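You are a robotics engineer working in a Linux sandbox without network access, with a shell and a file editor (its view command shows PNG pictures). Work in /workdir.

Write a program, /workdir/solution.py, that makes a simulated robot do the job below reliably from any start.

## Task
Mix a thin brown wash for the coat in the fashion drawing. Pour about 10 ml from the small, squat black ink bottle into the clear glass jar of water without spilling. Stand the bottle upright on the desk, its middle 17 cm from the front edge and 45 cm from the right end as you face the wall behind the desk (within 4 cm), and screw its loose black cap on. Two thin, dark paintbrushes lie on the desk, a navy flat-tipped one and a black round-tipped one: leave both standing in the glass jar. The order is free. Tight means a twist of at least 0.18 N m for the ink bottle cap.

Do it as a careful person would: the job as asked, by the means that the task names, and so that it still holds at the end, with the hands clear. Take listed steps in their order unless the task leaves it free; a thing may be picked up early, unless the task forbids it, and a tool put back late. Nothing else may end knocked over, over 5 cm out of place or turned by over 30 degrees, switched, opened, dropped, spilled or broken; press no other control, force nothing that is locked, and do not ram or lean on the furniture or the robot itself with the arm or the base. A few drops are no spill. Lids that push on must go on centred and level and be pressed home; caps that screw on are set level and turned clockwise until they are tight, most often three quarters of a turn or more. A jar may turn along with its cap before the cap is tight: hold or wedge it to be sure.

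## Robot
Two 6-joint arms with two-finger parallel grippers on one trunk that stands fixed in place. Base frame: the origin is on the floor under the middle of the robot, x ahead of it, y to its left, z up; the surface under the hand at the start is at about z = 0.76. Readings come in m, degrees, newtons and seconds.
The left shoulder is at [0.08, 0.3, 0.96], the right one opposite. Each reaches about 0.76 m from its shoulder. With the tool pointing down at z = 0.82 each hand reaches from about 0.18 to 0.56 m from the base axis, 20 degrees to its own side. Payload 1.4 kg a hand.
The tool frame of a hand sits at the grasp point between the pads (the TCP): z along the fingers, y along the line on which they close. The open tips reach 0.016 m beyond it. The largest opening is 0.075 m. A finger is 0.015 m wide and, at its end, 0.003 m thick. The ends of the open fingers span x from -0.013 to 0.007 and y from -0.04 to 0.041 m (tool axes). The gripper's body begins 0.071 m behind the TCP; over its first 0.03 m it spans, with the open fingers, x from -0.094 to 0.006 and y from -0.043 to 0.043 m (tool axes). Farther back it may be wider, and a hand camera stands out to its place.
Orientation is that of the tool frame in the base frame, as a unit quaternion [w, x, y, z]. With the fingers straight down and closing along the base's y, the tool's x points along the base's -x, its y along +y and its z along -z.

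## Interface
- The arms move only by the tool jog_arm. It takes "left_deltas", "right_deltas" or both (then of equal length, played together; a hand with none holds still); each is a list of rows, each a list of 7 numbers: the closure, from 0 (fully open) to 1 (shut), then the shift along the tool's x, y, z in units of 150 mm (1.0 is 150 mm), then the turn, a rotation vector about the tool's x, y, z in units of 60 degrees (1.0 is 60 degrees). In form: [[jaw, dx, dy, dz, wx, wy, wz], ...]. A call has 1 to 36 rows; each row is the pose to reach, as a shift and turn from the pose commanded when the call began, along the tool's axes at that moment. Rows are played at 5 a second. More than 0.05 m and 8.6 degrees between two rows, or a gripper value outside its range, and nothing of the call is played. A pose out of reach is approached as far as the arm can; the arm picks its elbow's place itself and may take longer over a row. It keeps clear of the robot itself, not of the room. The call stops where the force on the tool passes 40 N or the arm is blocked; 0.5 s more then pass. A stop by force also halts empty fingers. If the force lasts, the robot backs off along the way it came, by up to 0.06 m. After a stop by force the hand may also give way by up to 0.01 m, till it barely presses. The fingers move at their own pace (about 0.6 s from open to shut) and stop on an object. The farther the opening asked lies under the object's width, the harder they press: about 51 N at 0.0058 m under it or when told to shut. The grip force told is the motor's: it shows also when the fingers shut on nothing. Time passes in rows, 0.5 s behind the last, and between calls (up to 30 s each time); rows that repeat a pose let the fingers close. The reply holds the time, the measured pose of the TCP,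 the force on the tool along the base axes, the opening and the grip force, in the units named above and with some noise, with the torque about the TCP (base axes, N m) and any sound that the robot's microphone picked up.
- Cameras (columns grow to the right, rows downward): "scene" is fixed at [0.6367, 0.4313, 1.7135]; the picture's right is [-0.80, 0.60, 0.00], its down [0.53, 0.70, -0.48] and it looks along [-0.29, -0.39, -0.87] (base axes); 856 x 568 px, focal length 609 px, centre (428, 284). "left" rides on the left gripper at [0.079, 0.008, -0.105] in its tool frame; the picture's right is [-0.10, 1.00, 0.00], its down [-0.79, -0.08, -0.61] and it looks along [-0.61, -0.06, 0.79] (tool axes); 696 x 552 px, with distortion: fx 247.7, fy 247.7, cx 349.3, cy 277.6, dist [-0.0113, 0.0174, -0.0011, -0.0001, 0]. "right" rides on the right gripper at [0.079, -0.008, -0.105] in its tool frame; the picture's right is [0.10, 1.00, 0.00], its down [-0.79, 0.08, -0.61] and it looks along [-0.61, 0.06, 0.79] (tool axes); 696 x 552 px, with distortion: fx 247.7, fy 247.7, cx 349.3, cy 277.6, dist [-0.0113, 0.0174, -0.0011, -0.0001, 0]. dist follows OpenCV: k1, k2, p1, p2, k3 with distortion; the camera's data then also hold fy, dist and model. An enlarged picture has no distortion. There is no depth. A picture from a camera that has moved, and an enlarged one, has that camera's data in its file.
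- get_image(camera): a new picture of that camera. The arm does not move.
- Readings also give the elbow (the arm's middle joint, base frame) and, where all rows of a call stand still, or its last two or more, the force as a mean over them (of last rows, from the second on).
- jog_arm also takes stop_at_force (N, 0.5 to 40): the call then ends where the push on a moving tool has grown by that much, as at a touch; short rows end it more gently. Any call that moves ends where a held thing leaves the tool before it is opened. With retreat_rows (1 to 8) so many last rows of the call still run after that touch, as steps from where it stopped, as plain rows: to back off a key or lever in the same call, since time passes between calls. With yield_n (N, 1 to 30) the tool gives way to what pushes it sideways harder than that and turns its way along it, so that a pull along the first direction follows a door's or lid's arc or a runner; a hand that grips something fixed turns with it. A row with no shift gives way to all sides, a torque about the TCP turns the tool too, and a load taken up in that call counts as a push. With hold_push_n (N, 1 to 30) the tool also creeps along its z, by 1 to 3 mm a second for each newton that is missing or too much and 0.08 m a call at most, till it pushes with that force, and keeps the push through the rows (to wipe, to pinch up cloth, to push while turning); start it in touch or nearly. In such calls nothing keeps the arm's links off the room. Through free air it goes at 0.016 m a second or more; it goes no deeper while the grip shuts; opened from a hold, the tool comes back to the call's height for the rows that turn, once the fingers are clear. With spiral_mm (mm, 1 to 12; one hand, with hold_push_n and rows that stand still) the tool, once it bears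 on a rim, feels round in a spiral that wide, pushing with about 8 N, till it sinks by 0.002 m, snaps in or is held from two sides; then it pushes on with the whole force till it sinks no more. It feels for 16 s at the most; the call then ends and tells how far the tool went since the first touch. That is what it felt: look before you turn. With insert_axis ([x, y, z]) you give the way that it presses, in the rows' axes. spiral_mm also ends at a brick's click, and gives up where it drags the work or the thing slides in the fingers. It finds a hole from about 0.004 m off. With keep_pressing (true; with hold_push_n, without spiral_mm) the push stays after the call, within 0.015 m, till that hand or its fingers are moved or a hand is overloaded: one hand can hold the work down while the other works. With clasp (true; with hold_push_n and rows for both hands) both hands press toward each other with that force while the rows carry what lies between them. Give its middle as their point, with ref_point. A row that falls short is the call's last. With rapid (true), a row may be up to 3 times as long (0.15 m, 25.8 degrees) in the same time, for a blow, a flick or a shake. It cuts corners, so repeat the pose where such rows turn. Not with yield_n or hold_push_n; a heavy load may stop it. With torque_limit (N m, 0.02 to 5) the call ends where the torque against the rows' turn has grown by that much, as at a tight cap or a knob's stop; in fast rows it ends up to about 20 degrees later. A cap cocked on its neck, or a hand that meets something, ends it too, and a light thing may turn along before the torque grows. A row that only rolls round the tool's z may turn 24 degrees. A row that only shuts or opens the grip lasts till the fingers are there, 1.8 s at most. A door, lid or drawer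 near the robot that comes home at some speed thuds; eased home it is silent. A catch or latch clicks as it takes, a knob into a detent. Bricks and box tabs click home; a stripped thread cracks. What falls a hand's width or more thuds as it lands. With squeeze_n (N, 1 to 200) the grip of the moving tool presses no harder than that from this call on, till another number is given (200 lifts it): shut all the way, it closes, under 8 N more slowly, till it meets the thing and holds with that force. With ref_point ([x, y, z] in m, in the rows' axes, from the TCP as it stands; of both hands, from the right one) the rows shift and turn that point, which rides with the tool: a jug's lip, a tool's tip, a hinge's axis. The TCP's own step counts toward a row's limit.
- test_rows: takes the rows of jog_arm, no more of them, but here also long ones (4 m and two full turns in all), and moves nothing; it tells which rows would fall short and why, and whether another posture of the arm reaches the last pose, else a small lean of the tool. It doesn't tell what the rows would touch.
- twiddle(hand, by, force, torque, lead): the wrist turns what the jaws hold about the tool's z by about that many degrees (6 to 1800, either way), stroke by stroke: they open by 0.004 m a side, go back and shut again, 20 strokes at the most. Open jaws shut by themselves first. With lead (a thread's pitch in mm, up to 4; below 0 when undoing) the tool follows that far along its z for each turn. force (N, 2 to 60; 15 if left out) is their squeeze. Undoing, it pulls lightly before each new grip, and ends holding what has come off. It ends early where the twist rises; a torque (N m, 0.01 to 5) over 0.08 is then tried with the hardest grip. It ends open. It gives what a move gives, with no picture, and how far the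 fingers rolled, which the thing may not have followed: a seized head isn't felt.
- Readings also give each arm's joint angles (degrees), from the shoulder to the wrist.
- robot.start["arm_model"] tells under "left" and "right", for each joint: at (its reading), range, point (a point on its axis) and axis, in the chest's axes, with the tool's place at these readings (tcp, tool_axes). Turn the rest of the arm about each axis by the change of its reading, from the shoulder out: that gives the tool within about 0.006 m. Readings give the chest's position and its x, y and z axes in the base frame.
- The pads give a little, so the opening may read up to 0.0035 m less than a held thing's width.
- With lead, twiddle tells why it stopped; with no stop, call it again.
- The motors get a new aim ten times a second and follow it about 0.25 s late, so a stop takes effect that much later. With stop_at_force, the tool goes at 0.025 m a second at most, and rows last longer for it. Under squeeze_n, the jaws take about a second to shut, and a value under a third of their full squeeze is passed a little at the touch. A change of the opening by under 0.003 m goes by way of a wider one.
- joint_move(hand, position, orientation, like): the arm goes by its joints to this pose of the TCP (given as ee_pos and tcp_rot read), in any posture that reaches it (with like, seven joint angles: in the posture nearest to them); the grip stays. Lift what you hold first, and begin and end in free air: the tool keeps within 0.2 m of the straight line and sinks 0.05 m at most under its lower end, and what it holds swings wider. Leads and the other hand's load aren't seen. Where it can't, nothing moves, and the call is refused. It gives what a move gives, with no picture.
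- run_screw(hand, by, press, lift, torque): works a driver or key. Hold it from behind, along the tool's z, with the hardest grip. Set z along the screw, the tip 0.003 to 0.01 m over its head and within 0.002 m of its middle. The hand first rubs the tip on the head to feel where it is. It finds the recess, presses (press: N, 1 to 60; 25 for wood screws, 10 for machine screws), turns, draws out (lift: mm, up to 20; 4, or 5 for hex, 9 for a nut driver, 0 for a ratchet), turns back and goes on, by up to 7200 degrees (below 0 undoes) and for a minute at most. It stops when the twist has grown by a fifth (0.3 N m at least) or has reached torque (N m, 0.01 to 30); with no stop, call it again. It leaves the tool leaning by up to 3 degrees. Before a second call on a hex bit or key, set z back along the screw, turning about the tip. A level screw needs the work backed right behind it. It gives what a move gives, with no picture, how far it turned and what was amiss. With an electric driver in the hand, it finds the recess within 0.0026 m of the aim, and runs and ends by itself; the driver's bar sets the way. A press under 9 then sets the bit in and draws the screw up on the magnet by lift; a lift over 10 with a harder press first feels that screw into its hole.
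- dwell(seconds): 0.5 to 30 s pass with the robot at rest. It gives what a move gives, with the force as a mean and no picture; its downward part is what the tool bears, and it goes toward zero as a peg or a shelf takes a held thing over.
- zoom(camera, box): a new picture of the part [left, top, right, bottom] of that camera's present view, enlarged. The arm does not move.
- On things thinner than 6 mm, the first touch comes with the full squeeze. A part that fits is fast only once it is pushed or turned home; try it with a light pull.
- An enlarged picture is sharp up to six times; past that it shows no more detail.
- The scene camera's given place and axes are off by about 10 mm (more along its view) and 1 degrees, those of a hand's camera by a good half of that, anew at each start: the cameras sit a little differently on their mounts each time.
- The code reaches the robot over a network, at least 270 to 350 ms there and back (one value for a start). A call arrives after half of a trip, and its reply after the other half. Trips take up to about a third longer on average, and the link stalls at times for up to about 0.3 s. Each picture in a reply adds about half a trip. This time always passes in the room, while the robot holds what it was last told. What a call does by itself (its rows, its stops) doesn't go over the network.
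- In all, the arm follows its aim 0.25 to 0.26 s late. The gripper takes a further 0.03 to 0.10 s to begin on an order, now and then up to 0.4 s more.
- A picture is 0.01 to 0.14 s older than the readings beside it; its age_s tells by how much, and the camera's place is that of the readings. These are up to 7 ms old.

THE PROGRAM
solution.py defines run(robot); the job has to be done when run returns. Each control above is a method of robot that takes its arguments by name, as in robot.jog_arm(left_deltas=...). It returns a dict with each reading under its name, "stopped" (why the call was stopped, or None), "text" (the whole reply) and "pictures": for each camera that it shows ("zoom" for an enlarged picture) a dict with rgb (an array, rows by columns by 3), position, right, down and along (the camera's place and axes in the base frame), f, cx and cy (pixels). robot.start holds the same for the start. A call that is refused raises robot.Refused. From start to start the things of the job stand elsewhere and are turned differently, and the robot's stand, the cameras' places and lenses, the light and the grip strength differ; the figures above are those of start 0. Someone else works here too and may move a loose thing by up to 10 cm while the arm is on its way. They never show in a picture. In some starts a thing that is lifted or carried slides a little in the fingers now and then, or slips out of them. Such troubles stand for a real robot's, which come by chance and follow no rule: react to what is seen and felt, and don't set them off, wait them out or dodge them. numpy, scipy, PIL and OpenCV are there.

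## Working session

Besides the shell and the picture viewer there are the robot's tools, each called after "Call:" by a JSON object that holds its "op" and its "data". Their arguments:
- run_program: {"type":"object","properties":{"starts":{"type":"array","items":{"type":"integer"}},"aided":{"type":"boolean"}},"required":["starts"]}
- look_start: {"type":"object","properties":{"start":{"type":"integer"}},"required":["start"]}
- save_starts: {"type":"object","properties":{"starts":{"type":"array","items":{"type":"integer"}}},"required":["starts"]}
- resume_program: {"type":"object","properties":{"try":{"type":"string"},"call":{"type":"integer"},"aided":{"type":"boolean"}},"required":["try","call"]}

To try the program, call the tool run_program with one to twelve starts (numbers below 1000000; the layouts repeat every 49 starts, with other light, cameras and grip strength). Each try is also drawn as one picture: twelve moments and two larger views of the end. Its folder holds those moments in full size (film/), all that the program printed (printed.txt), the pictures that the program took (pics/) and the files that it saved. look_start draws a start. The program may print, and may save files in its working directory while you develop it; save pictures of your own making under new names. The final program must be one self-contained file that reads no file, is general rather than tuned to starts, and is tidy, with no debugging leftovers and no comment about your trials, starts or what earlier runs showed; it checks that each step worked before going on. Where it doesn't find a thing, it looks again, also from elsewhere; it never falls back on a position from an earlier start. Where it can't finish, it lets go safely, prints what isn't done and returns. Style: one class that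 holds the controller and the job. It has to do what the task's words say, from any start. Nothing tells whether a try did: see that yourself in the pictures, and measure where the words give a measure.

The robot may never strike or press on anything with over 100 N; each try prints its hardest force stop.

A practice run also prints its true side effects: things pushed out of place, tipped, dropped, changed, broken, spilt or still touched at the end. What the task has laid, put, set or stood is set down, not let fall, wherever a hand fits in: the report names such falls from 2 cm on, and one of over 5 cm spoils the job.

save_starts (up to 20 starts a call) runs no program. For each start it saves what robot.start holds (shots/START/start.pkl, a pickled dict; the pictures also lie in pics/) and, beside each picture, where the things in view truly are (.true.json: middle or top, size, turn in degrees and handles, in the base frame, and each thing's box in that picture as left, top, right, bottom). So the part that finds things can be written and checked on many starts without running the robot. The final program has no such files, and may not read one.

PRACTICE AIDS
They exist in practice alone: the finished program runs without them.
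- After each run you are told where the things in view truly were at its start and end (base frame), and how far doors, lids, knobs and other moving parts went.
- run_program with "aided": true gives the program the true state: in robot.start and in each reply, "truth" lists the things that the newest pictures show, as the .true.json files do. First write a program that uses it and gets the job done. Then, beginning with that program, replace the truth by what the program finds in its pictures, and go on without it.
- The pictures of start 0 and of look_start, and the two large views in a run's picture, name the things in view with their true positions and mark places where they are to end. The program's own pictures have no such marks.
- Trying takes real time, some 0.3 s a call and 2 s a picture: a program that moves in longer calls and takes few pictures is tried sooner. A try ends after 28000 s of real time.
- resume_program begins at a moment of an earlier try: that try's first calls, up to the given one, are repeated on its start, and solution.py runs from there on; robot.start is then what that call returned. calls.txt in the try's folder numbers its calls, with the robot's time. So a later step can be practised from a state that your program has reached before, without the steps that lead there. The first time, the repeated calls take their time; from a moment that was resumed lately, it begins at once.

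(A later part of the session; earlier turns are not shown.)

```bash
cd /workdir && cat src/70_handle*
```

```text
    # ------------------------------------------------------------ keeping track of the things

    def note(self, name, T):
        """Records where a thing stands or lies; None takes it off the desk."""
        self.where.pop(name, None)
        self.posts.pop(name, None)
        if T is not None:
            self.where[name] = T
            if name in POSTS:
                self.posts[name] = (T[:3, 3], *POSTS[name])

    def place(self, name):
        """Where a thing is; the desk is searched again if that is not known."""
        if name not in self.where:
            self.look_around()
        if name not in self.where:
            raise RuntimeError(f'the {name} is not to be seen')
        return self.where[name][:3, 3]

    def shape(self, name):
        if name in BRUSHES:
            return rod(*BRUSHES[name][1:3])
        return CAP if name == 'cap' else CAPPED if 'cap on' in self.done else BOTTLE

    def spot_jar(self, views, near=None):
        guesses = [] if near is None else [on_desk(near, self.level - DESK)]
        water = find_jar(views, search_plan(self.desk, 0.002, near), self.level, guesses)
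        if water is not None:
            self.level = water[2]
            self.note('jar', pose(p=on_desk(water)))
        return water is not None

    def take_stock(self, views):
        """Finds the things that the job still needs, and maps the clutter around them."""
        self.where.clear()
        self.spot_jar(views)
        hiding = [(self.place('jar'), JAR_RADIUS + 0.003, self.level + 0.003)] if 'jar' in self.where else []
        bottle = find_bottle(views, search_plan(self.desk, 0.002), self.shape('bottle'), hiding)
        if bottle is not None:
            self.note('bottle', pose(p=bottle))
            hiding.append(self.posts['bottle'])
        if 'cap on' not in self.done:
            self.note('cap', find_cap(views, search_plan(self.desk, 0.001), hiding))
        lying_about = [name for name in BRUSHES if f'{name} in the jar' not in self.done]
        for name, T in find_brushes(views, search_plan(self.desk, 0.001, depth=0.44), lying_about, hiding).items():
            self.note(name, T)
        bare, known = from_above(views, self.plan, 0.004, ('desk',), hiding)
        x, y, _ = np.moveaxis(apply(inv(self.desk), self.plan.points), -1, 0)
        clutter = ndimage.binary_opening((bare < 0.5) & known)
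        for centre, radius, _ in self.posts.values():
            clutter &= np.linalg.norm(self.plan.points - centre, axis=-1) > 1.2 * radius
        self.gaps = ndimage.distance_transform_edt(~clutter & (x > 0) & (y > 0)).astype(np.float32) * self.plan.step
        self.floor = LOW_FLOOR

    def look_around(self):
        """Searches the desk with all three cameras."""
        for hand in SIDE:
            self.park(hand)
        self.floor = HIGH_FLOOR
        views = self.scene_tiles()
        for hand in SIDE:
            views += self.tour(hand, 5)
            self.park(hand)
        self.take_stock(views)

    def observe(self, hand, point):
        """A picture of a point from above, taken by a free hand; as a list, empty if the hand cannot get there."""
        n = 3000
        R = leaning(self.random.uniform(-180, 180, n), self.random.uniform(-20, 50, n))
        sight = unit(np.c_[self.random.normal(0, 0.45, (n, 2)), -np.ones(n)])
        cameras = point - sight * self.random.uniform(0.2, 0.3, (n, 1))
        poses = pose(R, cameras - R @ self.mount(hand)[:3, 3])
        seen = apply(inv(poses @ self.mount(hand)), point)
        centred = (np.abs(seen[:, 0]) < 0.7 * seen[:, 2]) & (np.abs(seen[:, 1] / seen[:, 2] + 0.45) < 0.25)
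        centres, radii = self.balls(OTHER[hand], self.joints(OTHER[hand]), loaded=False)
        free = (np.linalg.norm(np.cross(centres - point, sight[centred, None]), axis=-1) - radii).min(1)
        score = self.ease(hand, poses[centred, None], least=0.03) + 2 * np.minimum(free / 0.06, 1)
        if not len(score) or score.max() < -9:
            return []
        self.travel(hand, poses[centred][np.argmax(score)])
        self.call('dwell', seconds=0.5)
        return [self.look(hand)]

    def confirm_jar(self, helper):
        """Looks whether the jar still stands where it did; tells how far it has been moved."""
        before = self.place('jar')
        rim = on_desk(before + WATER_RADIUS * rot(EZ, HEADINGS)[..., 0], self.level - DESK)
        view = self.zoom('scene', self.scene, around(rim.mean(0), 0.15), 140)
        views = [view] if view is not None and shown(view, rim).mean() > 0.7 else []
        if not (views and self.spot_jar(views, before)) or np.linalg.norm(self.place('jar') - before) > 0.004:
            views += self.observe(helper, rim.mean(0))
            self.park(helper)
            if not (views and self.spot_jar(views, before)):
                raise RuntimeError('the jar is not where it was')
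        return np.linalg.norm(self.place('jar') - before)

    def close_up(self, hand, name, T, spread, reach=0.006):
        """A thing's pose as a hand's camera shows it enlarged; None if it is not about there."""
        balls = COVERS[name]
        corners = np.concatenate([around(apply(T, along * EZ), radius + 0.015) for along, radius in balls])
        view = self.zoom(hand, self.camera(hand), corners, 116)
        if view is None:
            return None
        T, support = fit_shape([view], T, self.shape(name), spread, reach, least=0.25)
        return T if support > 0.35 else None

    def recheck(self, hand, name):
        """Measures a thing on the desk anew from close by."""
        before = self.where[name]
        T = self.close_up(hand, name, before, (3, 0, 0, 0, 4, 1) if name in BRUSHES else (0, 0, 0, 5, 5, 1.5))
        if T is None or np.linalg.norm((T - before)[:3, 3]) > 0.012:
            raise RuntimeError(f'the {name} is not where it was')
        self.note(name, T)

    # ------------------------------------------------------------ choosing poses

    def ease(self, hand, poses, opening=None, ignore=(), least=0.002, **options):
        """How comfortably an arm takes every pose of each row, up to 2; far below zero where it cannot."""
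        q = self.solve(hand, poses)
        joints = joint_room(q).min(1)
        room, good = np.full(len(q), -1.0), joints > 2
        if good.any():
            each = self.room(hand, q[good].reshape(-1, 6), opening, ignore, **options)
            room[good] = each.reshape(good.sum(), -1).min(1)
        return np.where(room > least, np.minimum(joints / 15, 1) + np.minimum(room / (least + 0.023), 1), -99)

    def gap(self, points, ignore=()):
        """The free room on the desk around points."""
        gap = sample(self.gaps, cells(self.plan, points))
        for name, (centre, radius, _) in self.posts.items():
            if name not in ignore:
                gap = np.minimum(gap, np.linalg.norm((points - centre)[..., :2], axis=-1) - radius)
        return gap

    def grasps(self, name, leans):
        """Tool poses for taking a thing off the desk, from all sides."""
        place, T = self.place(name), self.where[name]
        if name in BRUSHES:
            back, lean, along = grid((0, 180), leans, np.linspace(0.08, BRUSHES[name][2] - 0.014, 5))
            return pinches(on_desk(apply(T, along[:, None] * EZ), 0.0003), leaning(heading_of(T[:3, 2]) + back, lean))
        R = leaning(*grid(np.arange(-180, 180, 5), leans))
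        return pinches(on_desk(place, 0.003), R) if name == 'cap' else pose(R, on_desk(place, 0.018) - R @ PAD)

    def best_grasp(self, hand, name, poses):
        """The score of the best grasp, and that grasp; fingers that would come down on clutter count against it."""
        opening = WIDTHS[name] + CLEARANCE
        points = apply(poses, finger_points(opening))
        low = points[..., 2] < DESK + 0.011
        crowded = (low * np.clip(1 - self.gap(points, [name]) / 0.003, 0, 1)).sum(1) / np.maximum(low.sum(1), 1)
        score = self.ease(hand, np.stack([poses, hover(poses)], 1), opening, ('desk', 'other', name))
        score -= 4 * crowded * (name not in BRUSHES)
        return score.max(), poses[np.argmax(score)]

    def best_stand(self, hand, held, spots, bonus):
        """The score of the best way to put a thing down, and the tool's pose for it. The bonus rates each spot
        with the thing turned by each of the headings; other free spots are second best, the nearer the better."""
        others = self.free_spots(held.name)
        bonus = np.concatenate([np.broadcast_to(b.reshape(len(b), -1), (len(b), len(HEADINGS))).ravel()
                                for b in (bonus - bonus.max(), -5 - 8 * cdist(others, spots).min(1))])
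        poses = placings(np.r_[spots, others]) @ held.rest @ inv(held.T)
        gap = self.gap(apply(poses @ held.T, COVERS[held.name][:, :1] * EZ), [held.name]) - COVERS[held.name][:, 1]
        rough = np.where(gap.min(1) > 0.002, np.minimum(joint_room(self.solve(hand, poses)) / 15, 1) + bonus, -99)
        rough[joint_room(self.solve(hand, hover(poses))) < 2] = -99
        best = np.argsort(-rough)[:400]
        score = self.ease(hand, np.stack([poses[best], hover(poses[best])], 1), WIDTHS[held.name] + 0.02,
                          ('desk', 'other', held.name), loaded=False)
        score += np.where(rough[best] > -50, bonus[best] + np.minimum(gap[best].min(1) / 0.02, 1), -99)
        return score.max(), poses[best[np.argmax(score)]]

    def free_spots(self, name):
        """Spots on the desk with room for a thing, on a grid through the bottle's goal."""
        local = GOAL + np.stack(grid(np.arange(-5, 12), np.arange(-20, 40), [0]), -1) * 0.02
        spots = apply(self.desk, local)
        reach = cdist(spots[:, :2], [shoulder(hand)[:2] for hand in SIDE]).min(1)
        return spots[(self.gap(spots, [name]) > 0.035) & (reach < 0.6)]

    def sweeps(self, hand, spots):
        """For a hand that turns a cap over each spot: the heading to begin at, and how far it can turn from there."""
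        headings = heading_of(spots - shoulder(hand))[:, None] + np.arange(105, -106, -15)
        poses = pose(leaning(headings, 0 * headings), spots[:, None] + 0.058 * EZ).reshape(-1, 4, 4)
        free = self.ease(hand, np.stack([poses, shifted(poses, 0.09 * EZ)], 1), 0.045, ('bottle', 'cap', 'other'),
                         0.012, loaded=False).reshape(headings.shape) > 0
        runs = free.astype(int)
        for k in range(runs.shape[1] - 2, -1, -1):
            runs[:, k] *= 1 + runs[:, k + 1]
        return headings[np.arange(len(spots)), runs.argmax(1)], 15.0 * (runs.max(1) - 1)

    def working_spots(self, hand, name):
        """Spots where a hand can work on a thing from above, and how good they are."""
        spots = self.free_spots(name)
        reach = np.linalg.norm((spots - shoulder(hand))[:, :2], axis=1)
        spots, reach = spots[reach < 0.5], reach[reach < 0.5]
        bonus = self.sweeps(hand, spots)[1] / 70 - 5 * np.abs(reach - 0.37) if len(spots) else reach
        for other in {'bottle', 'cap'} & set(self.where) - {name}:
            bonus += 10 * np.minimum(np.linalg.norm(spots - self.place(other), axis=1) - 0.16, 0)
        return spots[bonus > 1], bonus[bonus > 1]

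    # ------------------------------------------------------------ taking and leaving

    @staticmethod
    def grasped(name, T, tool, rest=None):
        """The record of a thing in the hand: its pose in the tool frame, and how it would rest at the origin."""
        held = between_pads(inv(tool) @ T)
        if rest is None:
            x = unit(np.cross(tool[:3, 1], T[:3, 2]))
            rest = pose(np.c_[x, np.cross(T[:3, 2], x), T[:3, 2]], T[2, 3] * EZ)
        return SimpleNamespace(name=name, T=held, reached=WIDTHS[name], rest=rest)

    def shut(self, hand, name, width):
        """Shuts the fingers on a thing of a known width."""
        reached = self.grip(hand, 0, SQUEEZES[name], 7)
        if not max(width - 0.005, 0.0008) < reached < width + 0.003:
            self.grip(hand, min(width + 0.012, OPEN))
            raise RuntimeError(f'the {hand} hand has missed the {name}')

    def hold(self, hand, name, T, rest=None):
        """Takes hold of a thing at T; rest is its pose on the desk, if it is not lying there now."""
        self.shut(hand, name, WIDTHS[name])
        self.held[hand] = self.grasped(name, T, self.tcp(hand), rest)
        self.held[hand].reached = self.opening(hand)

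    def holding(self, hand):
        """Whether a hand still has what it took."""
        if self.held[hand] and self.opening(hand) < max(0.4 * self.held[hand].reached, self.held[hand].reached - 0.008):
            self.held[hand] = None
        return self.held[hand] is not None

    def check_hold(self, hand):
        name = self.held[hand].name
        if not self.holding(hand):
            raise RuntimeError(f'the {name} has slipped out of the {hand} hand')

    def measure_held(self, hand):
        """Sees how a thing sits between the fingers: it can slide along them and swivel about their line. The
        bottle's outline tells that only roughly, so small changes of it are passed over."""
        self.check_hold(hand)
        held = self.held[hand]
        T = self.close_up(hand, held.name, self.tcp(hand) @ held.T, (0.3, 3, 0, 4, 0.5, 4), 0.008)
        if T is None:
            return False
        slid = inv(self.tcp(hand) @ held.T) @ T
        if held.name != 'bottle' or tilt_of(slid) > 3 or np.linalg.norm(slid[:3, 3]) > 0.0025:
            held.T = held.T @ slid
        return True

    def approach(self, hand, name, grasp, opening):
        """Brings a hand near a thing on the desk and looks again; gives the grasp as the thing then lies."""
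        relative = inv(self.where[name]) @ grasp
        self.jaw[hand] = opening
        self.travel(hand, hover(grasp))
        self.settle(hand, hover(grasp), 0.002)
        self.look(hand)
        self.recheck(hand, name)
        return self.where[name] @ relative

    def close_in(self, hand, name, grasp, opening):
        """Brings the open fingers to either side of a thing on the desk."""
        relative = inv(self.where[name]) @ grasp
        self.shift(hand, shifted(self.approach(hand, name, grasp, opening), 0.004 * EZ), tolerance=0.0012)
        if name not in BRUSHES:
            self.recheck(hand, name)
        self.shift(hand, self.where[name] @ relative, 0.15, tolerance=0.0008, point=TIP * EZ)

    def pick(self, hand, name, grasp):
        self.park(OTHER[hand])
        self.confirm_jar(OTHER[hand])
        self.close_in(hand, name, grasp, WIDTHS[name] + CLEARANCE)
        self.hold(hand, name, self.where[name])
        self.note(name, None)
        self.shift(hand, lifted(self.tcp(hand)), 0.3)
        self.check_hold(hand)

    def put(self, hand, spots, bonus):
        """Sets what a hand holds down on the best of the spots, or near them, and draws the hand back."""
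        held = self.held[hand]
        self.measure_held(hand)
        score, T = self.best_stand(hand, held, spots, bonus)
        if score < -50:
            raise RuntimeError(f'the {hand} hand finds no place for the {held.name}')
        self.travel(hand, lifted(T), level=held.name == 'bottle', speed=0.7)
        before = held.T
        self.measure_held(hand)
        T = T @ before @ inv(held.T)
        self.shift(hand, shifted(T, 0.005 * EZ), 0.3, tolerance=0.0015)
        self.shift(hand, shifted(T, -0.001 * EZ), 0.1)
        self.bear_down(hand, 4)
        self.bear_down(hand, 0.5)
        self.check_hold(hand)
        rest = self.tcp(hand) @ held.T
        self.let_go(hand)
        self.note(held.name, shifted(pose(rot(EZ, heading_of(rest[:3, 1]) - heading_of(held.rest[:3, 1]))) @ held.rest,
                                     rest[:3, 3] * (1, 1, 0)))
        self.shift(hand, hover(self.tcp(hand)))
        self.recheck(hand, held.name)

    def carry(self, name, spots, bonus):
        """Brings a thing to the best of the spots that a hand can take it to, or nearer to them."""
        if not len(spots):
            raise RuntimeError(f'there is no free place for the {name}')
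        plans = [(-99, None, None)]
        for hand, lean in product(SIDE, (0, 15, 30, 42, 49, 54)):
            score, grasp = self.best_grasp(hand, name, self.grasps(name, [lean]))
            if score > -9:
                score += self.best_stand(hand, self.grasped(name, self.where[name], grasp), spots, bonus)[0]
                plans.append((score - lean / 100, hand, grasp))
        score, hand, grasp = max(plans, key=lambda plan: plan[0])
        if score < -50:
            raise RuntimeError(f'the {name} cannot be brought to its place')
        self.pick(hand, name, grasp)
        self.put(hand, spots, bonus)

    def bear_down(self, hand, force):
        """Changes the force with which a hand presses down; it eases off where it has got to."""
        aim = self.aim[hand] if force > self.press[hand] else self.joints(hand)
        self.send(hand, [aim] * (3 + int(abs(force - self.press[hand]) / 4)), press=force)

    def let_go(self, hand):
        self.grip(hand, WIDTHS[self.held[hand].name] + 0.02, rows=4)
        self.held[hand] = None
        if self.press[hand]:
            self.bear_down(hand, 0)

    def shift(self, hand, T, speed=0.4, **options):
        stopped = self.slide(hand, T, speed, **options)
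        if stopped:
            raise RuntimeError(f'the {hand} hand was stopped: {stopped}')
```

```bash
cd /workdir && sed -n 1,260p src/80_job*
```

```text
    # ------------------------------------------------------------ pouring

    def pouring(self, hand, held, heading, tilt):
        """Tool poses that tip the bottle's mouth down over the jar, away from a heading. While the bottle is
        nearly upright it stays beside the jar, on the shoulder's side."""
        jar, t = self.place('jar'), np.radians(tilt)[..., None]
        home = (shoulder(hand) - jar) * (1, 1, 0)
        beside = max(np.linalg.norm(home) - 0.44, 0.08) * np.maximum(1 - t / np.radians(50), 0) * unit(home)
        height = JAR_HEIGHT + 0.006 + BOTTLE_HEIGHT * np.maximum(np.cos(t), 0) + (BOTTLE_WIDTH / 2 + LIP[0]) * np.sin(t)
        R = rot(EZ, heading) @ rot(EY, -tilt)
        return pose(R, jar + beside - OVERHANG * rot(EZ, heading)[..., 0] + height * EZ - R @ LIP) @ inv(held.T)

    def best_pour(self, hand, held):
        """The score of the best heading to pour from, and that heading."""
        heading, tilt = np.meshgrid(np.arange(-180, 180, 7.5), (0, 15, 30, 45, 60, 75, POUR_TILT + 3), indexing='ij')
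        poses = self.pouring(hand, held, heading, tilt)
        score = self.ease(hand, poses, BOTTLE_WIDTH, ('bottle', 'other'), 0.004, loaded=False)
        score -= np.nan_to_num(np.abs(np.diff(self.solve(hand, poses), axis=1)).max((1, 2))) / 40
        return score.max(), heading[np.argmax(score), 0]

    def pour_plan(self):
        """The hand that pours and its grasp, after bringing the bottle nearer if need be."""
        for _ in range(3):
            plans = []
            for hand, lean in product(SIDE, (-8, 0, 8)):
                poses = self.grasps('bottle', [lean])
                score, grasp = self.best_grasp(hand, 'bottle', poses)
                pour = self.best_pour(hand, self.grasped('bottle', self.where['bottle'], poses[0]))[0]
                plans.append((score + pour - abs(lean) / 30, pour, hand, grasp))
            score, _, hand, grasp = max(plans, key=lambda plan: plan[0])
            if score > -9:
                return hand, grasp
            _, pour, hand, _ = max(plans, key=lambda plan: plan[1])
            if pour < -9:
                break
            self.carry('bottle', *self.working_spots(hand, 'bottle'))
        raise RuntimeError('no hand can pour from the bottle into the jar')

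    def tipped(self, hand):
        return np.degrees(np.arccos(np.clip((self.tcp(hand) @ self.held[hand].T)[2, 2], -1, 1)))

    def tip(self, hand, heading, tilt, speed):
        """Tips the bottle on from where it is."""
        tilts = np.linspace(self.tipped(hand), tilt, 3 + int(abs(tilt - self.tipped(hand))))
        path = self.solve(hand, self.pouring(hand, self.held[hand], np.full(len(tilts), heading), tilts))
        if joint_room(path).min() < -2 or self.follow(hand, np.r_[[self.joints(hand)], path[1:]], speed):
            raise RuntimeError('the bottle cannot be tipped')

    def pour(self):
        """Tips the bottle over the jar to the angle at which 10 ml have run out, and stands it ready for its cap."""
        hand, grasp = self.pour_plan()
        spots = self.capping_spots()
        self.pick(hand, 'bottle', grasp)
        for _ in range(4):
            self.measure_held(hand)
            score, heading = self.best_pour(hand, self.held[hand])
            if score < -9:
                raise RuntimeError('the bottle cannot be brought over the jar')
            self.travel(hand, self.pouring(hand, self.held[hand], heading, np.zeros(())), level=True, speed=0.7)
            if self.confirm_jar(OTHER[hand]) < 0.004:
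                break
            spots = self.capping_spots()
        try:
            self.measure_held(hand)
            self.tip(hand, heading, 55, 0.6)
            if not self.measure_held(hand):
                raise RuntimeError('the bottle does not sit well in the hand')
            self.tip(hand, heading, 70, 0.3)
            self.settle(hand, self.pouring(hand, self.held[hand], heading, np.array(70.0)), 0.0015)
            self.tip(hand, heading, 82, 0.06)
            self.measure_held(hand)
            self.tip(hand, heading, POUR_TILT, 0.06)
            if self.tipped(hand) < POUR_TILT - 0.7:
                self.tip(hand, heading, 2 * POUR_TILT - self.tipped(hand), 0.06)
            self.call('dwell', seconds=5)
            self.check_hold(hand)
            self.done.add('ink poured')
        finally:
            if self.holding(hand):
                self.tip(hand, heading, 0, 0.6)
        self.put(hand, *spots)

    # ------------------------------------------------------------ fetching the cap

    def drag_cap(self, hand):
        """Draws a far cap nearer with the shut fingertips, the hand lying on its side; tells whether it could."""
        cap = on_desk(self.place('cap'))
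        toward = heading_of(cap - shoulder(hand))
        heading, lean, roll = grid(toward + np.arange(-45, 46, 7.5), np.arange(35, 71, 2.5), (-90, 90))
        R, way = leaning(heading, lean) @ rot(EZ, roll), rot(EZ, heading)[..., 0]
        poses = pose(R, cap + 0.004 * way + 0.0065 * EZ - TIP * R[..., 2])
        waits, ends = shifted(poses, 0.04 * EZ - 0.05 * way), shifted(poses, -DRAG * way)
        score = self.ease(hand, np.stack([waits, shifted(poses, 0.015 * EZ), poses, ends], 1), 0, ('desk', 'other', 'cap'))
        track = cap - way[:, None] * np.linspace(0.02, DRAG, 7)[:, None]
        score += np.minimum(self.gap(track, ['cap']) / 0.02, 1).mean(1) - lean / 40 - np.abs(heading - toward) / 60
        if score.max() < -9:
            return False
        k = np.argmax(score)
        self.park(OTHER[hand])
        self.confirm_jar(OTHER[hand])
        self.jaw[hand] = 0.04
        self.travel(hand, waits[k])
        self.look(hand)
        self.recheck(hand, 'cap')
        begin, self.jaw[hand] = shifted(poses[k], on_desk(self.place('cap')) - cap), 0
        self.shift(hand, shifted(begin, 0.015 * EZ), tolerance=0.0015, point=TIP * EZ)
        self.shift(hand, begin, 0.15, tolerance=0.001, point=TIP * EZ)
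        self.shift(hand, shifted(begin, -DRAG * way[k]), 0.15)
        self.shift(hand, shifted(self.tcp(hand), 0.012 * EZ + 0.004 * way[k]), 0.15)
        self.shift(hand, shifted(self.tcp(hand), 0.03 * EZ - 0.03 * way[k]))
        self.grip(hand, 0.04)
        self.note('cap', shifted(self.where['cap'], (0.007 - DRAG) * way[k]))
        self.recheck(hand, 'cap')
        return True

    def meeting(self, hand):
        """A tool pose at which a hand holds out the cap, and one in the cap's frame for the other to take it."""
        other, n = OTHER[hand], 40000
        R = leaning(self.random.uniform(-150, 150, n), self.random.uniform(0, 100, n))
        gives = pose(R @ rot(EZ, self.random.uniform(-180, 180, n)),
                     self.random.uniform((0.24, -0.16, DESK + 0.04), (0.55, 0.16, DESK + 0.19), (n, 3)))
        takes = pose(rot(EZ, self.random.choice((-90, 90), n)), (CAP_HEIGHT - TIP) * EZ)
        q, p = (self.solve(arm, np.stack([T, backed(T, 0.05)], 1))
                for arm, T in ((hand, gives), (other, gives @ self.held[hand].T @ takes)))
        rough = np.minimum(np.minimum(joint_room(q).min(1), joint_room(p).min(1)) / 15, 1)
        rough = np.where(rough > 0.2, rough + 3 * (DESK - gives[:, 2, 3]), -99)
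        best = np.argsort(-rough)[:300]
        room = np.minimum(self.room(hand, q[best].reshape(-1, 6), ignore=('other',)),
                          self.room(other, p[best].reshape(-1, 6), 0.045, ('other',))).reshape(len(best), -1).min(1)
        score = rough[best] + np.where(room > 0.01, np.minimum(room / 0.03, 1), -99)
        for k in best[np.argsort(-score)[:np.sum(score > -9)]]:
            if min(self.room(other, p[k], 0.045, loaded=False, other=mine).min() for mine in q[k]) > 0.002:
                return gives[k], takes[k]
        raise RuntimeError('the hands find no place to meet')

    def hand_over(self, hand):
        """Passes the cap to the other hand, which takes it from its closed top."""
        other, held = OTHER[hand], self.held[hand]
        self.measure_held(hand)
        give, take = self.meeting(hand)
        self.travel(hand, give)
        self.measure_held(hand)
        self.jaw[other] = CAP_WIDTH + 0.02
        self.travel(other, backed(self.tcp(hand) @ held.T @ take, 0.05))
        self.measure_held(hand)
        T = self.tcp(hand) @ held.T
        self.shift(other, backed(T @ take, 0.025), tolerance=0.0015)
        self.shift(other, T @ take, 0.25, tolerance=0.0008)
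        self.hold(other, 'cap', T, cap_at(on_desk((0, 0), CAP_HEIGHT)))
        self.let_go(hand)
        self.shift(hand, backed(self.tcp(hand), 0.05))
        self.check_hold(other)
        self.park(hand)

    def turn_cap_over(self, hand):
        """Gets a cap that lies open side up into a hand, by way of the other; tells whether they could reach it."""
        for _ in range(3):
            score, grasp = self.best_grasp(OTHER[hand], 'cap', self.grasps('cap', np.arange(0, 53, 2.5)))
            if score > 0:
                self.pick(OTHER[hand], 'cap', grasp)
                self.hand_over(OTHER[hand])
                return True
            if not self.drag_cap(OTHER[hand]):
                break
        return False

    def fetch_cap(self, hand):
        """Gets the cap into a hand, open side away from it."""
        self.place('cap')
        if self.where['cap'][2, 2] > 0:
            if self.turn_cap_over(hand):
                return
            if not self.turn_cap_over(OTHER[hand]):
                raise RuntimeError('the cap is out of reach')
            self.put(OTHER[hand], *self.working_spots(hand, 'cap'))
        for _ in range(3):
            score, grasp = self.best_grasp(hand, 'cap', self.grasps('cap', [0]))
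            if score > 0:
                return self.pick(hand, 'cap', grasp)
            self.carry('cap', *self.working_spots(hand, 'cap'))
        raise RuntimeError('the cap cannot be grasped')

    # ------------------------------------------------------------ screwing the cap on

    def capping_spots(self):
        """Spots near the goal where the cap can be screwed on, if possible also tightened, and how good they are."""
        for hand in sorted(SIDE, key=lambda hand: np.linalg.norm(shoulder(hand) - apply(self.desk, GOAL))):
            spots, bonus = self.working_spots(hand, 'bottle')
            if len(spots):
                return self.bracing_spots(spots, bonus)
        raise RuntimeError('there is no free place for the bottle')

    def capping_plan(self):
        """The hand that turns the cap, its heading at the start of a stroke, and the stroke's angle."""
        for _ in range(3):
            spot = on_desk(self.place('bottle'))
            plans = [(hand, *(values[0] for values in self.sweeps(hand, spot[None]))) for hand in SIDE]
            plans = [plan for plan in plans if plan[2] >= 90]
            if plans:
                return min(plans, key=lambda plan: np.linalg.norm(shoulder(plan[0]) - apply(self.desk, GOAL)))
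            self.carry('bottle', *self.capping_spots())
        raise RuntimeError('no hand can turn the cap')

    def over_neck(self, hand, heading, height):
        """The tool pose that holds the cap level over the bottle, with its top at a height."""
        return cap_at(on_desk(self.place('bottle'), height), heading) @ inv(self.held[hand].T)

    def lay_cap_on(self, hand, heading):
        """Lays the cap on the bottle's neck; tells whether it has gone over it."""
        self.travel(hand, self.over_neck(hand, heading, 0.12))
        if not self.measure_held(hand) or tilt_of(self.held[hand].T) > 15:
            raise RuntimeError('the cap does not sit well in the hand')
        self.look(hand)
        self.recheck(hand, 'bottle')
        self.shift(hand, self.over_neck(hand, heading, 0.085), 0.6)
        self.measure_held(hand)
        self.recheck(hand, 'bottle')
        rim = apply(self.held[hand].T, CAP_HEIGHT * EZ)
        self.shift(hand, self.over_neck(hand, heading, 0.065), tolerance=0.0006, point=rim)
        self.shift(hand, self.over_neck(hand, heading, 0.053), 0.15)
        self.bear_down(hand, 6)
        self.bear_down(hand, 10)
        if (self.tcp(hand) @ self.held[hand].T)[2, 3] > DESK + 0.0565:
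            self.bear_down(hand, 0)
            self.shift(hand, self.over_neck(hand, heading, 0.1), 0.3)
            return False
        return True

    def turn_cap(self, hand, heading, sweep):
        """Turns the cap clockwise, pressing on it so that the desk holds the bottle, and lets go of it."""
        held = self.held[hand]
        try:
            self.bear_down(hand, 14)
            poses = cap_at((self.tcp(hand) @ held.T)[:3, 3], heading - np.linspace(0, sweep, 60)) @ inv(held.T)
            if self.follow(hand, self.solve(hand, poses)):
                raise RuntimeError('the cap cannot be turned')
        finally:
            self.bear_down(hand, 0)
            self.note('bottle', pose(p=on_desk((self.tcp(hand) @ held.T)[:3, 3])))
            self.let_go(hand)
            self.slide(hand, hover(self.tcp(hand)))

    def start_cap(self):
        """Sets the cap on the bottle and gives it its first turn."""
        hand, heading, sweep = self.capping_plan()
        self.fetch_cap(hand)
        if not any(self.lay_cap_on(hand, heading) for _ in range(3)):
            raise RuntimeError('the cap does not go over the neck')
        self.done.add('cap on')
        self.turn_cap(hand, heading, sweep)
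        self.turned += sweep

    def run_cap_down(self):
        """Turns the cap to the end of its thread, where the bottle begins to turn along."""
        while self.turned < THREAD:
            hand, heading, sweep = self.capping_plan()
            sweep = min(sweep, THREAD + 15 - self.turned)
            self.park(OTHER[hand])
            grasp = cap_at(on_desk(self.place('bottle'), CAPPED_HEIGHT - BITE + TIP), heading)
```

```bash
cd /workdir && sed -n 261,500p src/80_job*; cat src/90_run.py; cat dev/full.py dev/devbase.py dev/views.py
```

```text
            self.close_in(hand, 'bottle', grasp, CAP_WIDTH + CLEARANCE)
            self.hold(hand, 'cap', cap_at(self.place('bottle') + CAPPED_HEIGHT * EZ))
            self.turn_cap(hand, heading, sweep)
            self.turned += sweep
        self.recheck(hand, 'bottle')
        self.done.add('cap screwed down')

    # ------------------------------------------------------------ tightening the cap

    def best_brace(self, spot):
        """How well one hand can turn the cap of a bottle at a spot while the other, facing it, holds the body:
        the score, the turning hand, its tool pose at the start of a stroke, and the other's tool pose."""
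        heading, lean, low = grid(np.arange(-180, 180, 7.5), (-30, -40), (50, 54))
        R = leaning(heading + np.array([[STROKE], [-STROKE]]), lean)
        first, last = pose(R, spot + 0.0425 * EZ - TIP * R[..., 2])
        holds = pinches(spot + 0.01 * EZ - 0.004 * rot(EZ, heading)[..., 0], leaning(heading, low))
        turns, holds = np.stack([first, last, hover(first)], 1), np.stack([holds, aside(holds), hover(holds)], 1)
        plans = []
        for hand in SIDE:
            score = self.ease(OTHER[hand], holds, BOTTLE_WIDTH + 0.02, ('bottle', 'other', 'desk'))
            good = np.nonzero(score > 0)[0]
            if len(good):
                score[good] += self.ease(hand, turns[good], CAP_WIDTH + 0.014, ('bottle', 'other'), 0.005, loaded=False)
            plans += [(score[k] - 2, hand, k) for k in good if score[k] > 0]
        for score, hand, k in sorted(plans, reverse=True)[:12]:
            q, p = self.solve(hand, turns[k]), self.solve(OTHER[hand], holds[k])
            if all(self.room(hand, q[:n], CAP_WIDTH, ('bottle', 'fingers'), False, p[j]).min() > 0.002
                   for n, j in ((2, 0), (3, 1))):
                return score, hand, first[k], holds[k, 0]
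        return -99, None, None, None

    def bracing_spots(self, spots, bonus):
        """The best few of some spots, near the goal, at which the cap can be tightened; all if there is none."""
        far = np.linalg.norm(spots - apply(self.desk, GOAL), axis=1)
        bonus = bonus - 4 * far + 1.5 * (far < 0.021)
        good = list(islice((k for k in np.argsort(-bonus)[:150] if self.best_brace(spots[k])[0] > 0.8), 3))
        return (spots[good], bonus[good]) if good else (spots, bonus)

    def twist(self, hand):
        return self.now[hand + '_torque'][2]

    def ratchet(self, hand):
        """Turns the cap while the other hand holds the bottle, and back with the bottle let go, till two strokes
        in a row have ended at the twist of a tight cap."""
        other, begin, tight = OTHER[hand], self.tcp(hand), 0
        angles = np.linspace(0, 2 * STROKE, 29)
        path = self.solve(hand, pivot(rot(EZ, -angles), apply(begin, TIP * EZ)) @ begin)
        for _ in range(18):
            self.shut(other, 'bottle', BOTTLE_WIDTH)
            for k in range(0, 28, 4):
                if self.follow(hand, path[k:k + 5], 0.3) or self.twist(hand) > TIGHT:
                    break
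            tight = tight + 1 if self.twist(hand) > TIGHT else 0
            self.send(hand, [self.joints(hand)] * 2)
            self.grip(other, BOTTLE_WIDTH + 0.014)
            if tight == 2:
                return
            self.follow(hand, path[k + 4::-1], 0.6)
        raise RuntimeError('the cap does not get tight')

    def tighten_cap(self):
        for _ in range(3):
            score, hand, turn, hold = self.best_brace(on_desk(self.place('bottle')))
            if score > -9:
                break
            spots = self.free_spots('bottle')
            self.carry('bottle', *self.bracing_spots(spots, np.zeros(len(spots))))
        else:
            raise RuntimeError('the hands cannot both reach the bottle')
        other, turn = OTHER[hand], inv(self.where['bottle']) @ turn
        self.park(hand)
        self.confirm_jar(hand)
        hold = self.approach(other, 'bottle', hold, BOTTLE_WIDTH + 0.02)
        self.shift(other, aside(hold))
        self.close_in(hand, 'bottle', self.where['bottle'] @ turn, CAP_WIDTH + 0.014)
        try:
            self.shut(hand, 'cap', CAP_WIDTH)
            self.shift(other, hold, 0.25, tolerance=0.001, point=TIP * EZ)
            self.ratchet(hand)
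            self.done.add('cap tight')
        finally:
            self.grip(other, BOTTLE_WIDTH + 0.02)
            self.slide(other, aside(hold))
            self.grip(hand, CAP_WIDTH + 0.014)
            self.slide(hand, hover(self.tcp(hand)))
        self.recheck(hand, 'bottle')
        self.park(hand)
        self.park(other)

    def stand_bottle(self):
        offsets = np.stack(grid(*[np.linspace(-0.016, 0.016, 5)] * 2, [0]), -1)
        for _ in range(4):
            if np.linalg.norm((self.place('bottle') - apply(self.desk, GOAL))[:2]) < 0.027:
                return self.done.add('bottle in its place')
            self.carry('bottle', apply(self.desk, GOAL + offsets), -100 * np.linalg.norm(offsets, axis=1))
        raise RuntimeError('the bottle cannot be brought to its place')

    # ------------------------------------------------------------ the brushes

    def dips(self):
        """Poses of a brush that stands in the jar, leaning a little toward the rim, spun about itself in every way."""
        azimuth, tilt, spin = grid(np.arange(0, 360, 45), (7, 15, 23), HEADINGS)
        tips = self.place('jar') - 0.065 * np.tan(np.radians(tilt))[:, None] * rot(EZ, azimuth)[..., 0]
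        return pose(rot(EZ, azimuth) @ rot(EY, tilt) @ rot(EZ, spin - azimuth), tips + (JAR_FLOOR + 0.002) * EZ)

    def best_dip(self, hand, held):
        """The score of the best way to stand a brush in the jar, and the tool's poses: above, in and drawn back."""
        dips = self.dips()
        inside = dips @ inv(held.T)
        poses = np.stack([shifted(inside, 0.125 * dips[:, :3, 2]), inside, backed(inside, 0.03, 0.02)], 1)
        rough = np.minimum(joint_room(self.solve(hand, poses)).min(1) / 15, 1) - tilt_of(dips) / 60
        best = np.argsort(-rough + self.random.uniform(0, 0.3, len(rough)))[:60]
        score = self.ease(hand, poses[best], 0.02, ('other',), 0.005, loaded=False) - tilt_of(dips[best]) / 60
        return score.max(), poses[best[np.argmax(score)]]

    def brush_grips(self, name):
        """The grasps with which a brush can be stood in the jar, wherever it lies, as score, hand and tool pose."""
        grasps, grips = self.grasps(name, np.arange(-30, 51, 10)), []
        for hand, grasp in product(SIDE, grasps[(inv(self.where[name]) @ grasps)[:, 2, 3] > 0.11]):
            score = self.best_dip(hand, self.grasped(name, self.where[name], grasp))[0] - tilt_of(grasp) / 100
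            if score > -9:
                grips.append((score, hand, grasp))
        return sorted(grips, key=lambda grip: -grip[0])

    def brush_ease(self, hand, grasps):
        return self.ease(hand, np.stack([grasps, hover(grasps)], 1), 2 * BRUSH_RADIUS + CLEARANCE, ('desk', 'other'))

    def brush_plan(self, name):
        """The hand and the grasp that take a brush to the jar, after laying it down anew if need be."""
        for _ in range(3):
            grips = self.brush_grips(name)
            if not grips:
                break
            scores = [score + self.brush_ease(hand, grasp[None])[0] for score, hand, grasp in grips]
            if max(scores) > -9:
                return grips[np.argmax(scores)][1:]
            spots = self.free_spots(name)
            moves, bonus = placings(spots) @ pose(p=self.place(name) * (-1, -1, 0)), -9.0
            for score, hand, grasp in grips[:4]:
                ease = np.full(len(moves), -99.0)
                best = np.argsort(-joint_room(self.solve(hand, hover(moves @ grasp))))[:1000]
                ease[best] = self.brush_ease(hand, moves[best] @ grasp)
                bonus = np.maximum(bonus, score + 2 * ease)
            self.carry(name, spots, bonus.reshape(len(spots), -1))
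        raise RuntimeError(f'no hand can take the {name} to the jar')

    def count_standing(self):
        """How many brushes stand in the jar; they become obstacles."""
        jar = self.place('jar')
        hand = min(SIDE, key=lambda hand: np.linalg.norm(shoulder(hand) - jar))
        self.park(OTHER[hand])
        views = self.observe(hand, jar + 0.1 * EZ)
        self.park(hand)
        views.append(self.zoom('scene', self.scene, around(jar + 0.1 * EZ, 0.11), 140))
        found = find_standing([view for view in views if view is not None], jar)
        for k, T in enumerate(found):
            for along in (0.125, 0.14, 0.16) + (0.18, 0.2) * (len(found) > 1):
                point = apply(T, along * EZ)
                self.posts[f'handle {k} {along}'] = (point, 0.006, point[2])
        return len(found)

    def dip_brush(self, name):
        """Takes a brush off the desk, lowers it into the jar and lets go of it there."""
        hand, grasp = self.brush_plan(name)
        self.pick(hand, name, grasp)
        for _ in range(4):
            self.measure_held(hand)
            score, (above, inside, away) = self.best_dip(hand, self.held[hand])
            if score < -9:
                raise RuntimeError(f'the {name} cannot be brought into the jar')
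            self.travel(hand, above, speed=0.8)
            if self.confirm_jar(OTHER[hand]) < 0.004:
                break
        self.check_hold(hand)
        self.settle(hand, above, 0.002)
        if self.slide(hand, inside, 0.35, tolerance=0.002):
            self.shift(hand, above)
            raise RuntimeError(f'the {name} does not go into the jar')
        self.let_go(hand)
        self.shift(hand, away, 0.3)

    def stand_brush(self, name):
        others = sum(f'{other} in the jar' in self.done for other in BRUSHES)
        if name in self.where or self.count_standing() <= others:
            self.dip_brush(name)
            if self.count_standing() <= others:
                raise RuntimeError(f'the {name} is not to be seen in the jar')
        self.done.add(f'{name} in the jar')

    # ------------------------------------------------------------ the job

    def recover(self):
        """Sets down what the hands hold and draws them back; where the things are has to be seen anew."""
        for hand in sorted(SIDE, key=self.holding):
            self.anchor(hand)
            if self.holding(hand):
                spots = self.free_spots(self.held[hand].name)
                self.put(hand, spots, -5 * np.linalg.norm(spots - self.tcp(hand)[:3, 3], axis=1))
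            elif self.room(hand, self.joints(hand))[0] < 0.02:
                self.slide(hand, hover(self.tcp(hand)))
            self.park(hand)
        self.where.clear()
        self.troubled = False

    def attempt(self, step, *arguments):
        """Runs a step, after clearing up behind one that failed."""
        try:
            if self.troubled:
                self.recover()
            step(*arguments)
        except (RuntimeError, self.robot.Refused) as trouble:
            print(f'Trouble: {trouble}.')
            self.troubled = True

    def begin(self):
        self.take_stock(self.survey())
        self.done.add('desk surveyed')

    def work(self):
        steps = (('desk surveyed', None, self.begin),
                 ('ink poured', 'desk surveyed', self.pour),
                 ('cap on', 'desk surveyed', self.start_cap),
                 ('cap screwed down', 'cap on', self.run_cap_down),
                 ('cap tight', 'cap screwed down', self.tighten_cap),
                 ('bottle in its place', 'desk surveyed', self.stand_bottle),
                 *((f'{name} in the jar', 'desk surveyed', self.stand_brush, name) for name in BRUSHES))
        for goal, need, *step in steps:
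            for _ in range(6):
                if goal not in self.done and need in self.done | {None} and self.now['time_s'] < PATIENCE:
                    self.attempt(*step)
        for hand in SIDE:
            self.attempt(self.park, hand)
        missing = [step[0] for step in steps if step[0] not in self.done]
        print('Not done: ' + ', '.join(missing) + '.' if missing else 'The job is done.')


def run(robot):
    InkWash(robot).work()

def run(robot):
    job = resumed(Talk, robot)[0] if robot.start['time_s'] > 1 else Talk(robot)
    job.t0, job.troubles = robot.start['time_s'], 0
    try: job.work()
    except Exception: traceback.print_exc(file=__import__('sys').stdout, limit=-2)
    job.say('END', job.done, np.round(apply(inv(job.desk), job.where['bottle'][:3, 3]), 3) if 'bottle' in job.where else None)


# ================= dev harness
import pickle, time, traceback, os


def START0():
    return pickle.load(open('/workdir/shots/0/start.pkl', 'rb'))


class Slim(pickle.Pickler):
    def reducer_override(self, o):
        if isinstance(o, SimpleNamespace) and hasattr(o, 'rgb'):
            return SimpleNamespace, (), {k: v for k, v in vars(o).items() if not (isinstance(v, np.ndarray) and v.shape[:2] == o.rgb.shape[:2] and k not in ('rgb', 'clear'))}
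        return NotImplemented


def views_in(o):
    if isinstance(o, SimpleNamespace) and hasattr(o, 'rgb'): yield o
    elif isinstance(o, dict):
        for v in o.values(): yield from views_in(v)
    elif isinstance(o, (list, tuple)):
        for v in o: yield from views_in(v)


def fatten(v):
    if not hasattr(v, 'light'):
        for k, x in vars(make_view(dict(rgb=v.rgb, f=v.f, cx=0, cy=0), v.T)).items():
            if not hasattr(v, k): setattr(v, k, x)


class Dev(InkWash):
    count = 0
    log = None

    def call(self, name, **a):
        r = super().call(name, **a)
        self.count += 1
        if self.log is not None and 'left_ee_pos' in r:
            self.log.append(dict(n=self.count, name=name, args={k: v for k, v in a.items() if 'deltas' not in k},
                                 r={k: v for k, v in r.items() if k not in ('pictures',)},
                                 aim={h: np.array(self.aim[h]) for h in SIDE}))
        return r

    def dump(self, name, **extra):
        d = {k: v for k, v in vars(self).items() if k not in ('robot',)}
        d['count'] = self.count
        d['plan'] = None
        with open(name + '.pkl', 'wb') as f:
            Slim(f).dump((d, extra))
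        print('DUMP', name, 'after call', self.count, 't', self.now['time_s'])

    @classmethod
    def restore(cls, robot, path):
        self = cls.__new__(cls)
        d, extra = pickle.load(open(path, 'rb'))
        d.pop('lead', None); d.pop('load', None); d.setdefault('command', dict(d['aim']))
        InkWash.__init__(self, SimpleNamespace(start=START0())); d.pop('plan'); vars(self).update(d)
        for v in views_in((d, extra)): fatten(v)
        self.robot = robot
        return self, extra


def save(name, view):
    cv2.imwrite(name + '.png', np.ascontiguousarray(view.rgb[..., ::-1]))

def tru(reply, *names):
    return [t for t in reply.get('truth', []) if any(n in t['name'] for n in names)]

np.set_printoptions(precision=3, suppress=True, linewidth=200)


def setup(robot, path):
    job, ex = Dev.restore(robot, path); job.log = []
    views = ex['tiles'] + ex['views']
    job.desk = find_desk([ex['whole']] + views)[0]; job.floor = DESK + 0.008
    pl = search_plan(job.desk, 0.002)
    job.water = find_jar(views, pl); job.jar = on_desk(job.water); job.bottle = find_bottle(views, pl)
    job.cap = find_cap(views, search_plan(job.desk, 0.001))
    job.posts = dict(jar=(job.jar, 0.042, DESK + 0.11), bottle=(job.bottle, 0.024, DESK + 0.05))
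    desk, known = from_above(views, job.plan, 0.004, ('desk',))
    lit = ((desk < 0.5) & known & (np.linalg.norm(job.plan.points - job.cap, axis=-1) > 0.0165)).astype(np.float32)
    job.litter = cv2.GaussianBlur(lit, (0, 0), 1.5)
    return job


def marked(name, view, T, profile):
    im = np.ascontiguousarray(view.rgb[..., ::-1]).copy()
    for p in project(view, outline(view, T, profile)[0]): cv2.circle(im, tuple(int(x) for x in np.clip(p + .5, -99, 9999)), 1, (0, 255, 0), -1)
    cv2.imwrite(name + '.png', im)


def close(job, name, hand, T, spread, profile=CAP, more=()):
    v = job.zoom(hand, job.camera(hand), around(apply(T, profile[-1, 1] / 2 * EZ), profile[:, 0].max() + 0.015), 116)
    N, sup = fit_shape([v, *more], T, profile, spread, 0.005)
    marked(name, v, N, profile); D = inv(T) @ N
    print(name, 'sup %.2f' % sup, D[:3, 3] * 1000, turn_of(D[:3, :3]))
    return N


def state(job, h, tag='', names=('ink bottle',)):
    r = job.now; T = job.tcp(h)
    print(tag, 'p', np.round(T[:3, 3] * 1000, 1), 'yaw %.1f tilt %.1f' % (heading_of(T[:3, 0]), np.degrees(np.arccos(-T[2, 2]))), 'lead', np.round(job.lead(h), 2), 'F', r.get(h + '_mean force', r[h + '_force']), 'M', r[h + '_torque'], r['stopped'] or '',
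          [(t['centre'], t['yaw'], t['tilt']) for t in tru(r, *names)], [l for l in r['text'].split('\n') if 'sound' in l or 'heard' in l])


def key_of(r): return np.r_[r['time_s'] / 1000, r['left_ee_pos'], r['right_ee_pos']]


def resumed(cls, robot):
    import glob
    k = key_of(robot.start)
    best = min(glob.glob('/workdir/runs/*/*.key'), key=lambda f: (round(np.abs(np.loadtxt(f) - k).max(), 5), -os.path.getmtime(f)))
    print('resuming', best, np.abs(np.loadtxt(best) - k).max())
    job, ex = cls.restore(robot, best[:-4] + '.pkl'); job.log = None
    return job, ex


TRUE = {'bottle': 'ink bottle', 'cap': 'ink bottle cap', 'jar': 'jar of clean water', 'black brush': 'black round brush', 'navy brush': 'navy flat brush'}


class Talk(Dev):
    shots = 0
    def say(self, *a): print('[%d %.0fs]' % (self.count, self.now['time_s']), *a)
    def dump(self, name, **extra):
        fixes = self.fixes; vars(self).pop('last', None)
        self.fixes = [SimpleNamespace(hand=v.hand, q=v.q, slack=v.slack, T=v.T, match=v.match) for v in fixes]
        super().dump(name, **extra); np.savetxt(name + '.key', key_of(self.now)); self.fixes = fixes
    def call(self, name, **a):
        r = super().call(name, **a)
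        for l in r.get('text', '').split('\n'):
            if 'sound' in l.lower() or 'heard' in l or 'microphone' in l: self.say('SOUND', l)
        if r.get('stopped'): self.say('STOPPED', r['stopped'])
        if r.get('truth') and 'pictures' in r and r['pictures']: self.truth = {t['name']: t for t in r['truth']}
        return r
    def true(self, name):
        t = getattr(self, 'truth', {}).get(TRUE[name]); return t and (t['centre'], t.get('yaw'), t.get('tilt'))
    def zoom(self, *a):
        self.last = super().zoom(*a); return self.last
    def close_up(self, hand, name, T, *a, **k):
        global fit_shape
        real, got = fit_shape, []
        def spy(*a, **k): r = real(*a, **k); got.append((a[0], *r)); return r
        fit_shape = spy
        try: N = super().close_up(hand, name, T, *a, **k)
        finally: fit_shape = real
        for views, M, sup in got:
            D = inv(T) @ M
            for i, v in enumerate(views): marked('c%03d_%d_%s' % (self.count, i, name[:5]), v, M, self.shape(name))
            self.say('close', hand, name, 'held' if self.held[hand] and self.held[hand].name == name else '', 'sup %.2f' % sup, np.round(D[:3, 3] * 1000, 1), np.round(turn_of(D[:3, :3]), 1), 'at', np.round(M[:3, 3], 4), 'tilt %.1f' % tilt_of(M), self.true(name) or '')
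        return N
    def confirm_jar(self, *a):
        d = super().confirm_jar(*a); self.say('jar moved %.1f' % (d * 1000), np.round(self.place('jar'), 4), self.true('jar') or ''); return d
    def hold(self, hand, name, *a, **k):
        try: return super().hold(hand, name, *a, **k)
        finally: self.say('hold', hand, name, self.opening(hand), self.now[hand + '_finger_force'], 'lean %.0f' % tilt_of(self.tcp(hand)), 'F', self.now[hand + '_force'])
    def shut(self, hand, name, width):
        try: return super().shut(hand, name, width)
        finally: self.say('shut', hand, name, self.opening(hand), self.now[hand + '_finger_force'], 'M', self.now[hand + '_torque'])
    def twist(self, hand):
        m = super().twist(hand); o = OTHER[hand]
        if getattr(self, 'said', None) != self.count:
            self.say('twist %.2f other %.2f' % (m, self.now[o + '_torque'][2]), 'lead', np.round(self.lead(hand), 1), np.round(self.lead(o), 1), 'F', self.now[hand + '_force'], self.now[o + '_force'], 'M', self.now[hand + '_torque'], 'open', self.opening(hand), self.opening(o))
        self.said = self.count
        return m
    def bear_down(self, hand, force):
        super().bear_down(hand, force); h = self.held[hand]
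        self.say('press', force, self.now[hand + '_force'], 'M', self.now[hand + '_torque'], 'z %.1f' % (((self.tcp(hand) @ h.T) if h else self.tcp(hand))[2, 3] * 1000 - 760))
    def tip(self, hand, *a):
        super().tip(hand, *a); self.say('tip', a, '%.1f' % self.tipped(hand), 'lip', np.round((apply(self.tcp(hand) @ self.held[hand].T, LIP) - self.place('jar')) * 1000, 1))
    def take_stock(self, views):
        super().take_stock(views); self.say('stock', {k: np.round(T[:3, 3], 3).tolist() for k, T in self.where.items()}, 'level %.4f' % (self.level or 0), 'cap z', self.where['cap'][2, 2] if 'cap' in self.where else None)
    def count_standing(self, *a):
        n = super().count_standing(*a); self.say('standing', n); return n
    def attempt(self, step, *a):
        if self.now['time_s'] - self.t0 > LIMIT: raise SystemError('time')
        def logged(*a):
            try: step(*a)
            except Exception:
                traceback.print_exc(file=__import__('sys').stdout, limit=-4); raise
        super().attempt(logged, *a)
        if self.troubled:
            self.troubles += 1; self.dump('trouble%03d' % self.count)
            if self.troubles > TROUBLES: raise SystemError('troubles')
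    def recover(self):
        try: super().recover()
        except Exception:
            traceback.print_exc(file=__import__('sys').stdout, limit=-4); raise


def staged(name):
    def method(self, *a, **k):
        if name in STAGES: self.dump('%s%03d' % (name, self.count))
        self.say('>', name, *[x for x in a if isinstance(x, str)])
        return getattr(super(Talk, self), name)(*a, **k)
    setattr(Talk, name, method)
STAGES = ('pour', 'start_cap', 'run_cap_down', 'tighten_cap', 'stand_bottle', 'stand_brush')
for _n in STAGES + ('pick', 'put', 'drag_cap', 'hand_over', 'lay_cap_on', 'turn_cap', 'carry', 'let_go', 'look_around'): staged(_n)
LIMIT, TROUBLES = 1000, 4
# calibrated views of a finished run
exec(open('/workdir/dev/ld.py').read())
import json,glob,re,os
from mont import mont as M
def job_of(run):
    f=sorted(glob.glob(run+'/*.pkl'),key=lambda f:int(re.search(r'(\d+)\.pkl',f)[1]) if re.search(r'(\d+)\.pkl',f) else 0)
    return load(f[0])[0]
def pic_calls(run):
    calls=[(int(l.split()[0]),l.split()[-1]) for l in open(run+'/calls.txt') if l.split() and l.split()[-1] in ('zoom','get_image')]
    fs=sorted([f for f in glob.glob(run+'/pics/*.png') if not os.path.basename(f).startswith('000')],key=lambda f:int(os.path.basename(f).split('_')[0]))
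    return calls,fs
def load_view(job,f,opening=0.075):
    j=json.load(open(f[:-4]+'.json')); j['rgb']=cv2.imread(f)[...,::-1].copy(); v=make_view(j); v.file=f
    if v.T[2,3]>1.45: v.T=job.scene; return v
    best=None
    for h in SIDE:
        q=inverse(h,v.T@inv(camera_mount(h)))
        if joint_room(q)>-4 and (h in f or 'zoom' in f):
            if best is None or abs(q[0])<abs(best[1][0]): best=(h,q)
    if best is None: return None
    h,q=best; v.hand=h; v.T=job.true_chain(h,q)[-1]@job.mount(h)
    job.now=dict(job.now); job.now[h+'_opening']=opening; job.mask_own_hand(v,h)
    return v
def quick(f):
    m=json.load(open(f[:-4]+'.json')); return m
def sees(f,p,size,least):
    m=quick(f); X=np.array([m['right'],m['down'],m['along']])@(p-m['position'])
    if X[2]<0.05: return False
    uv=np.array([m['cx'],m['cy']])+m['f']*X[:2]/X[2]; r=m['f']*size/X[2]; W=(856,568) if m['position'][2]>1.45 else (696,552)
    return r>least and np.all(uv>r*0.6) and np.all(uv<np.array(W)-r*0.6)
```

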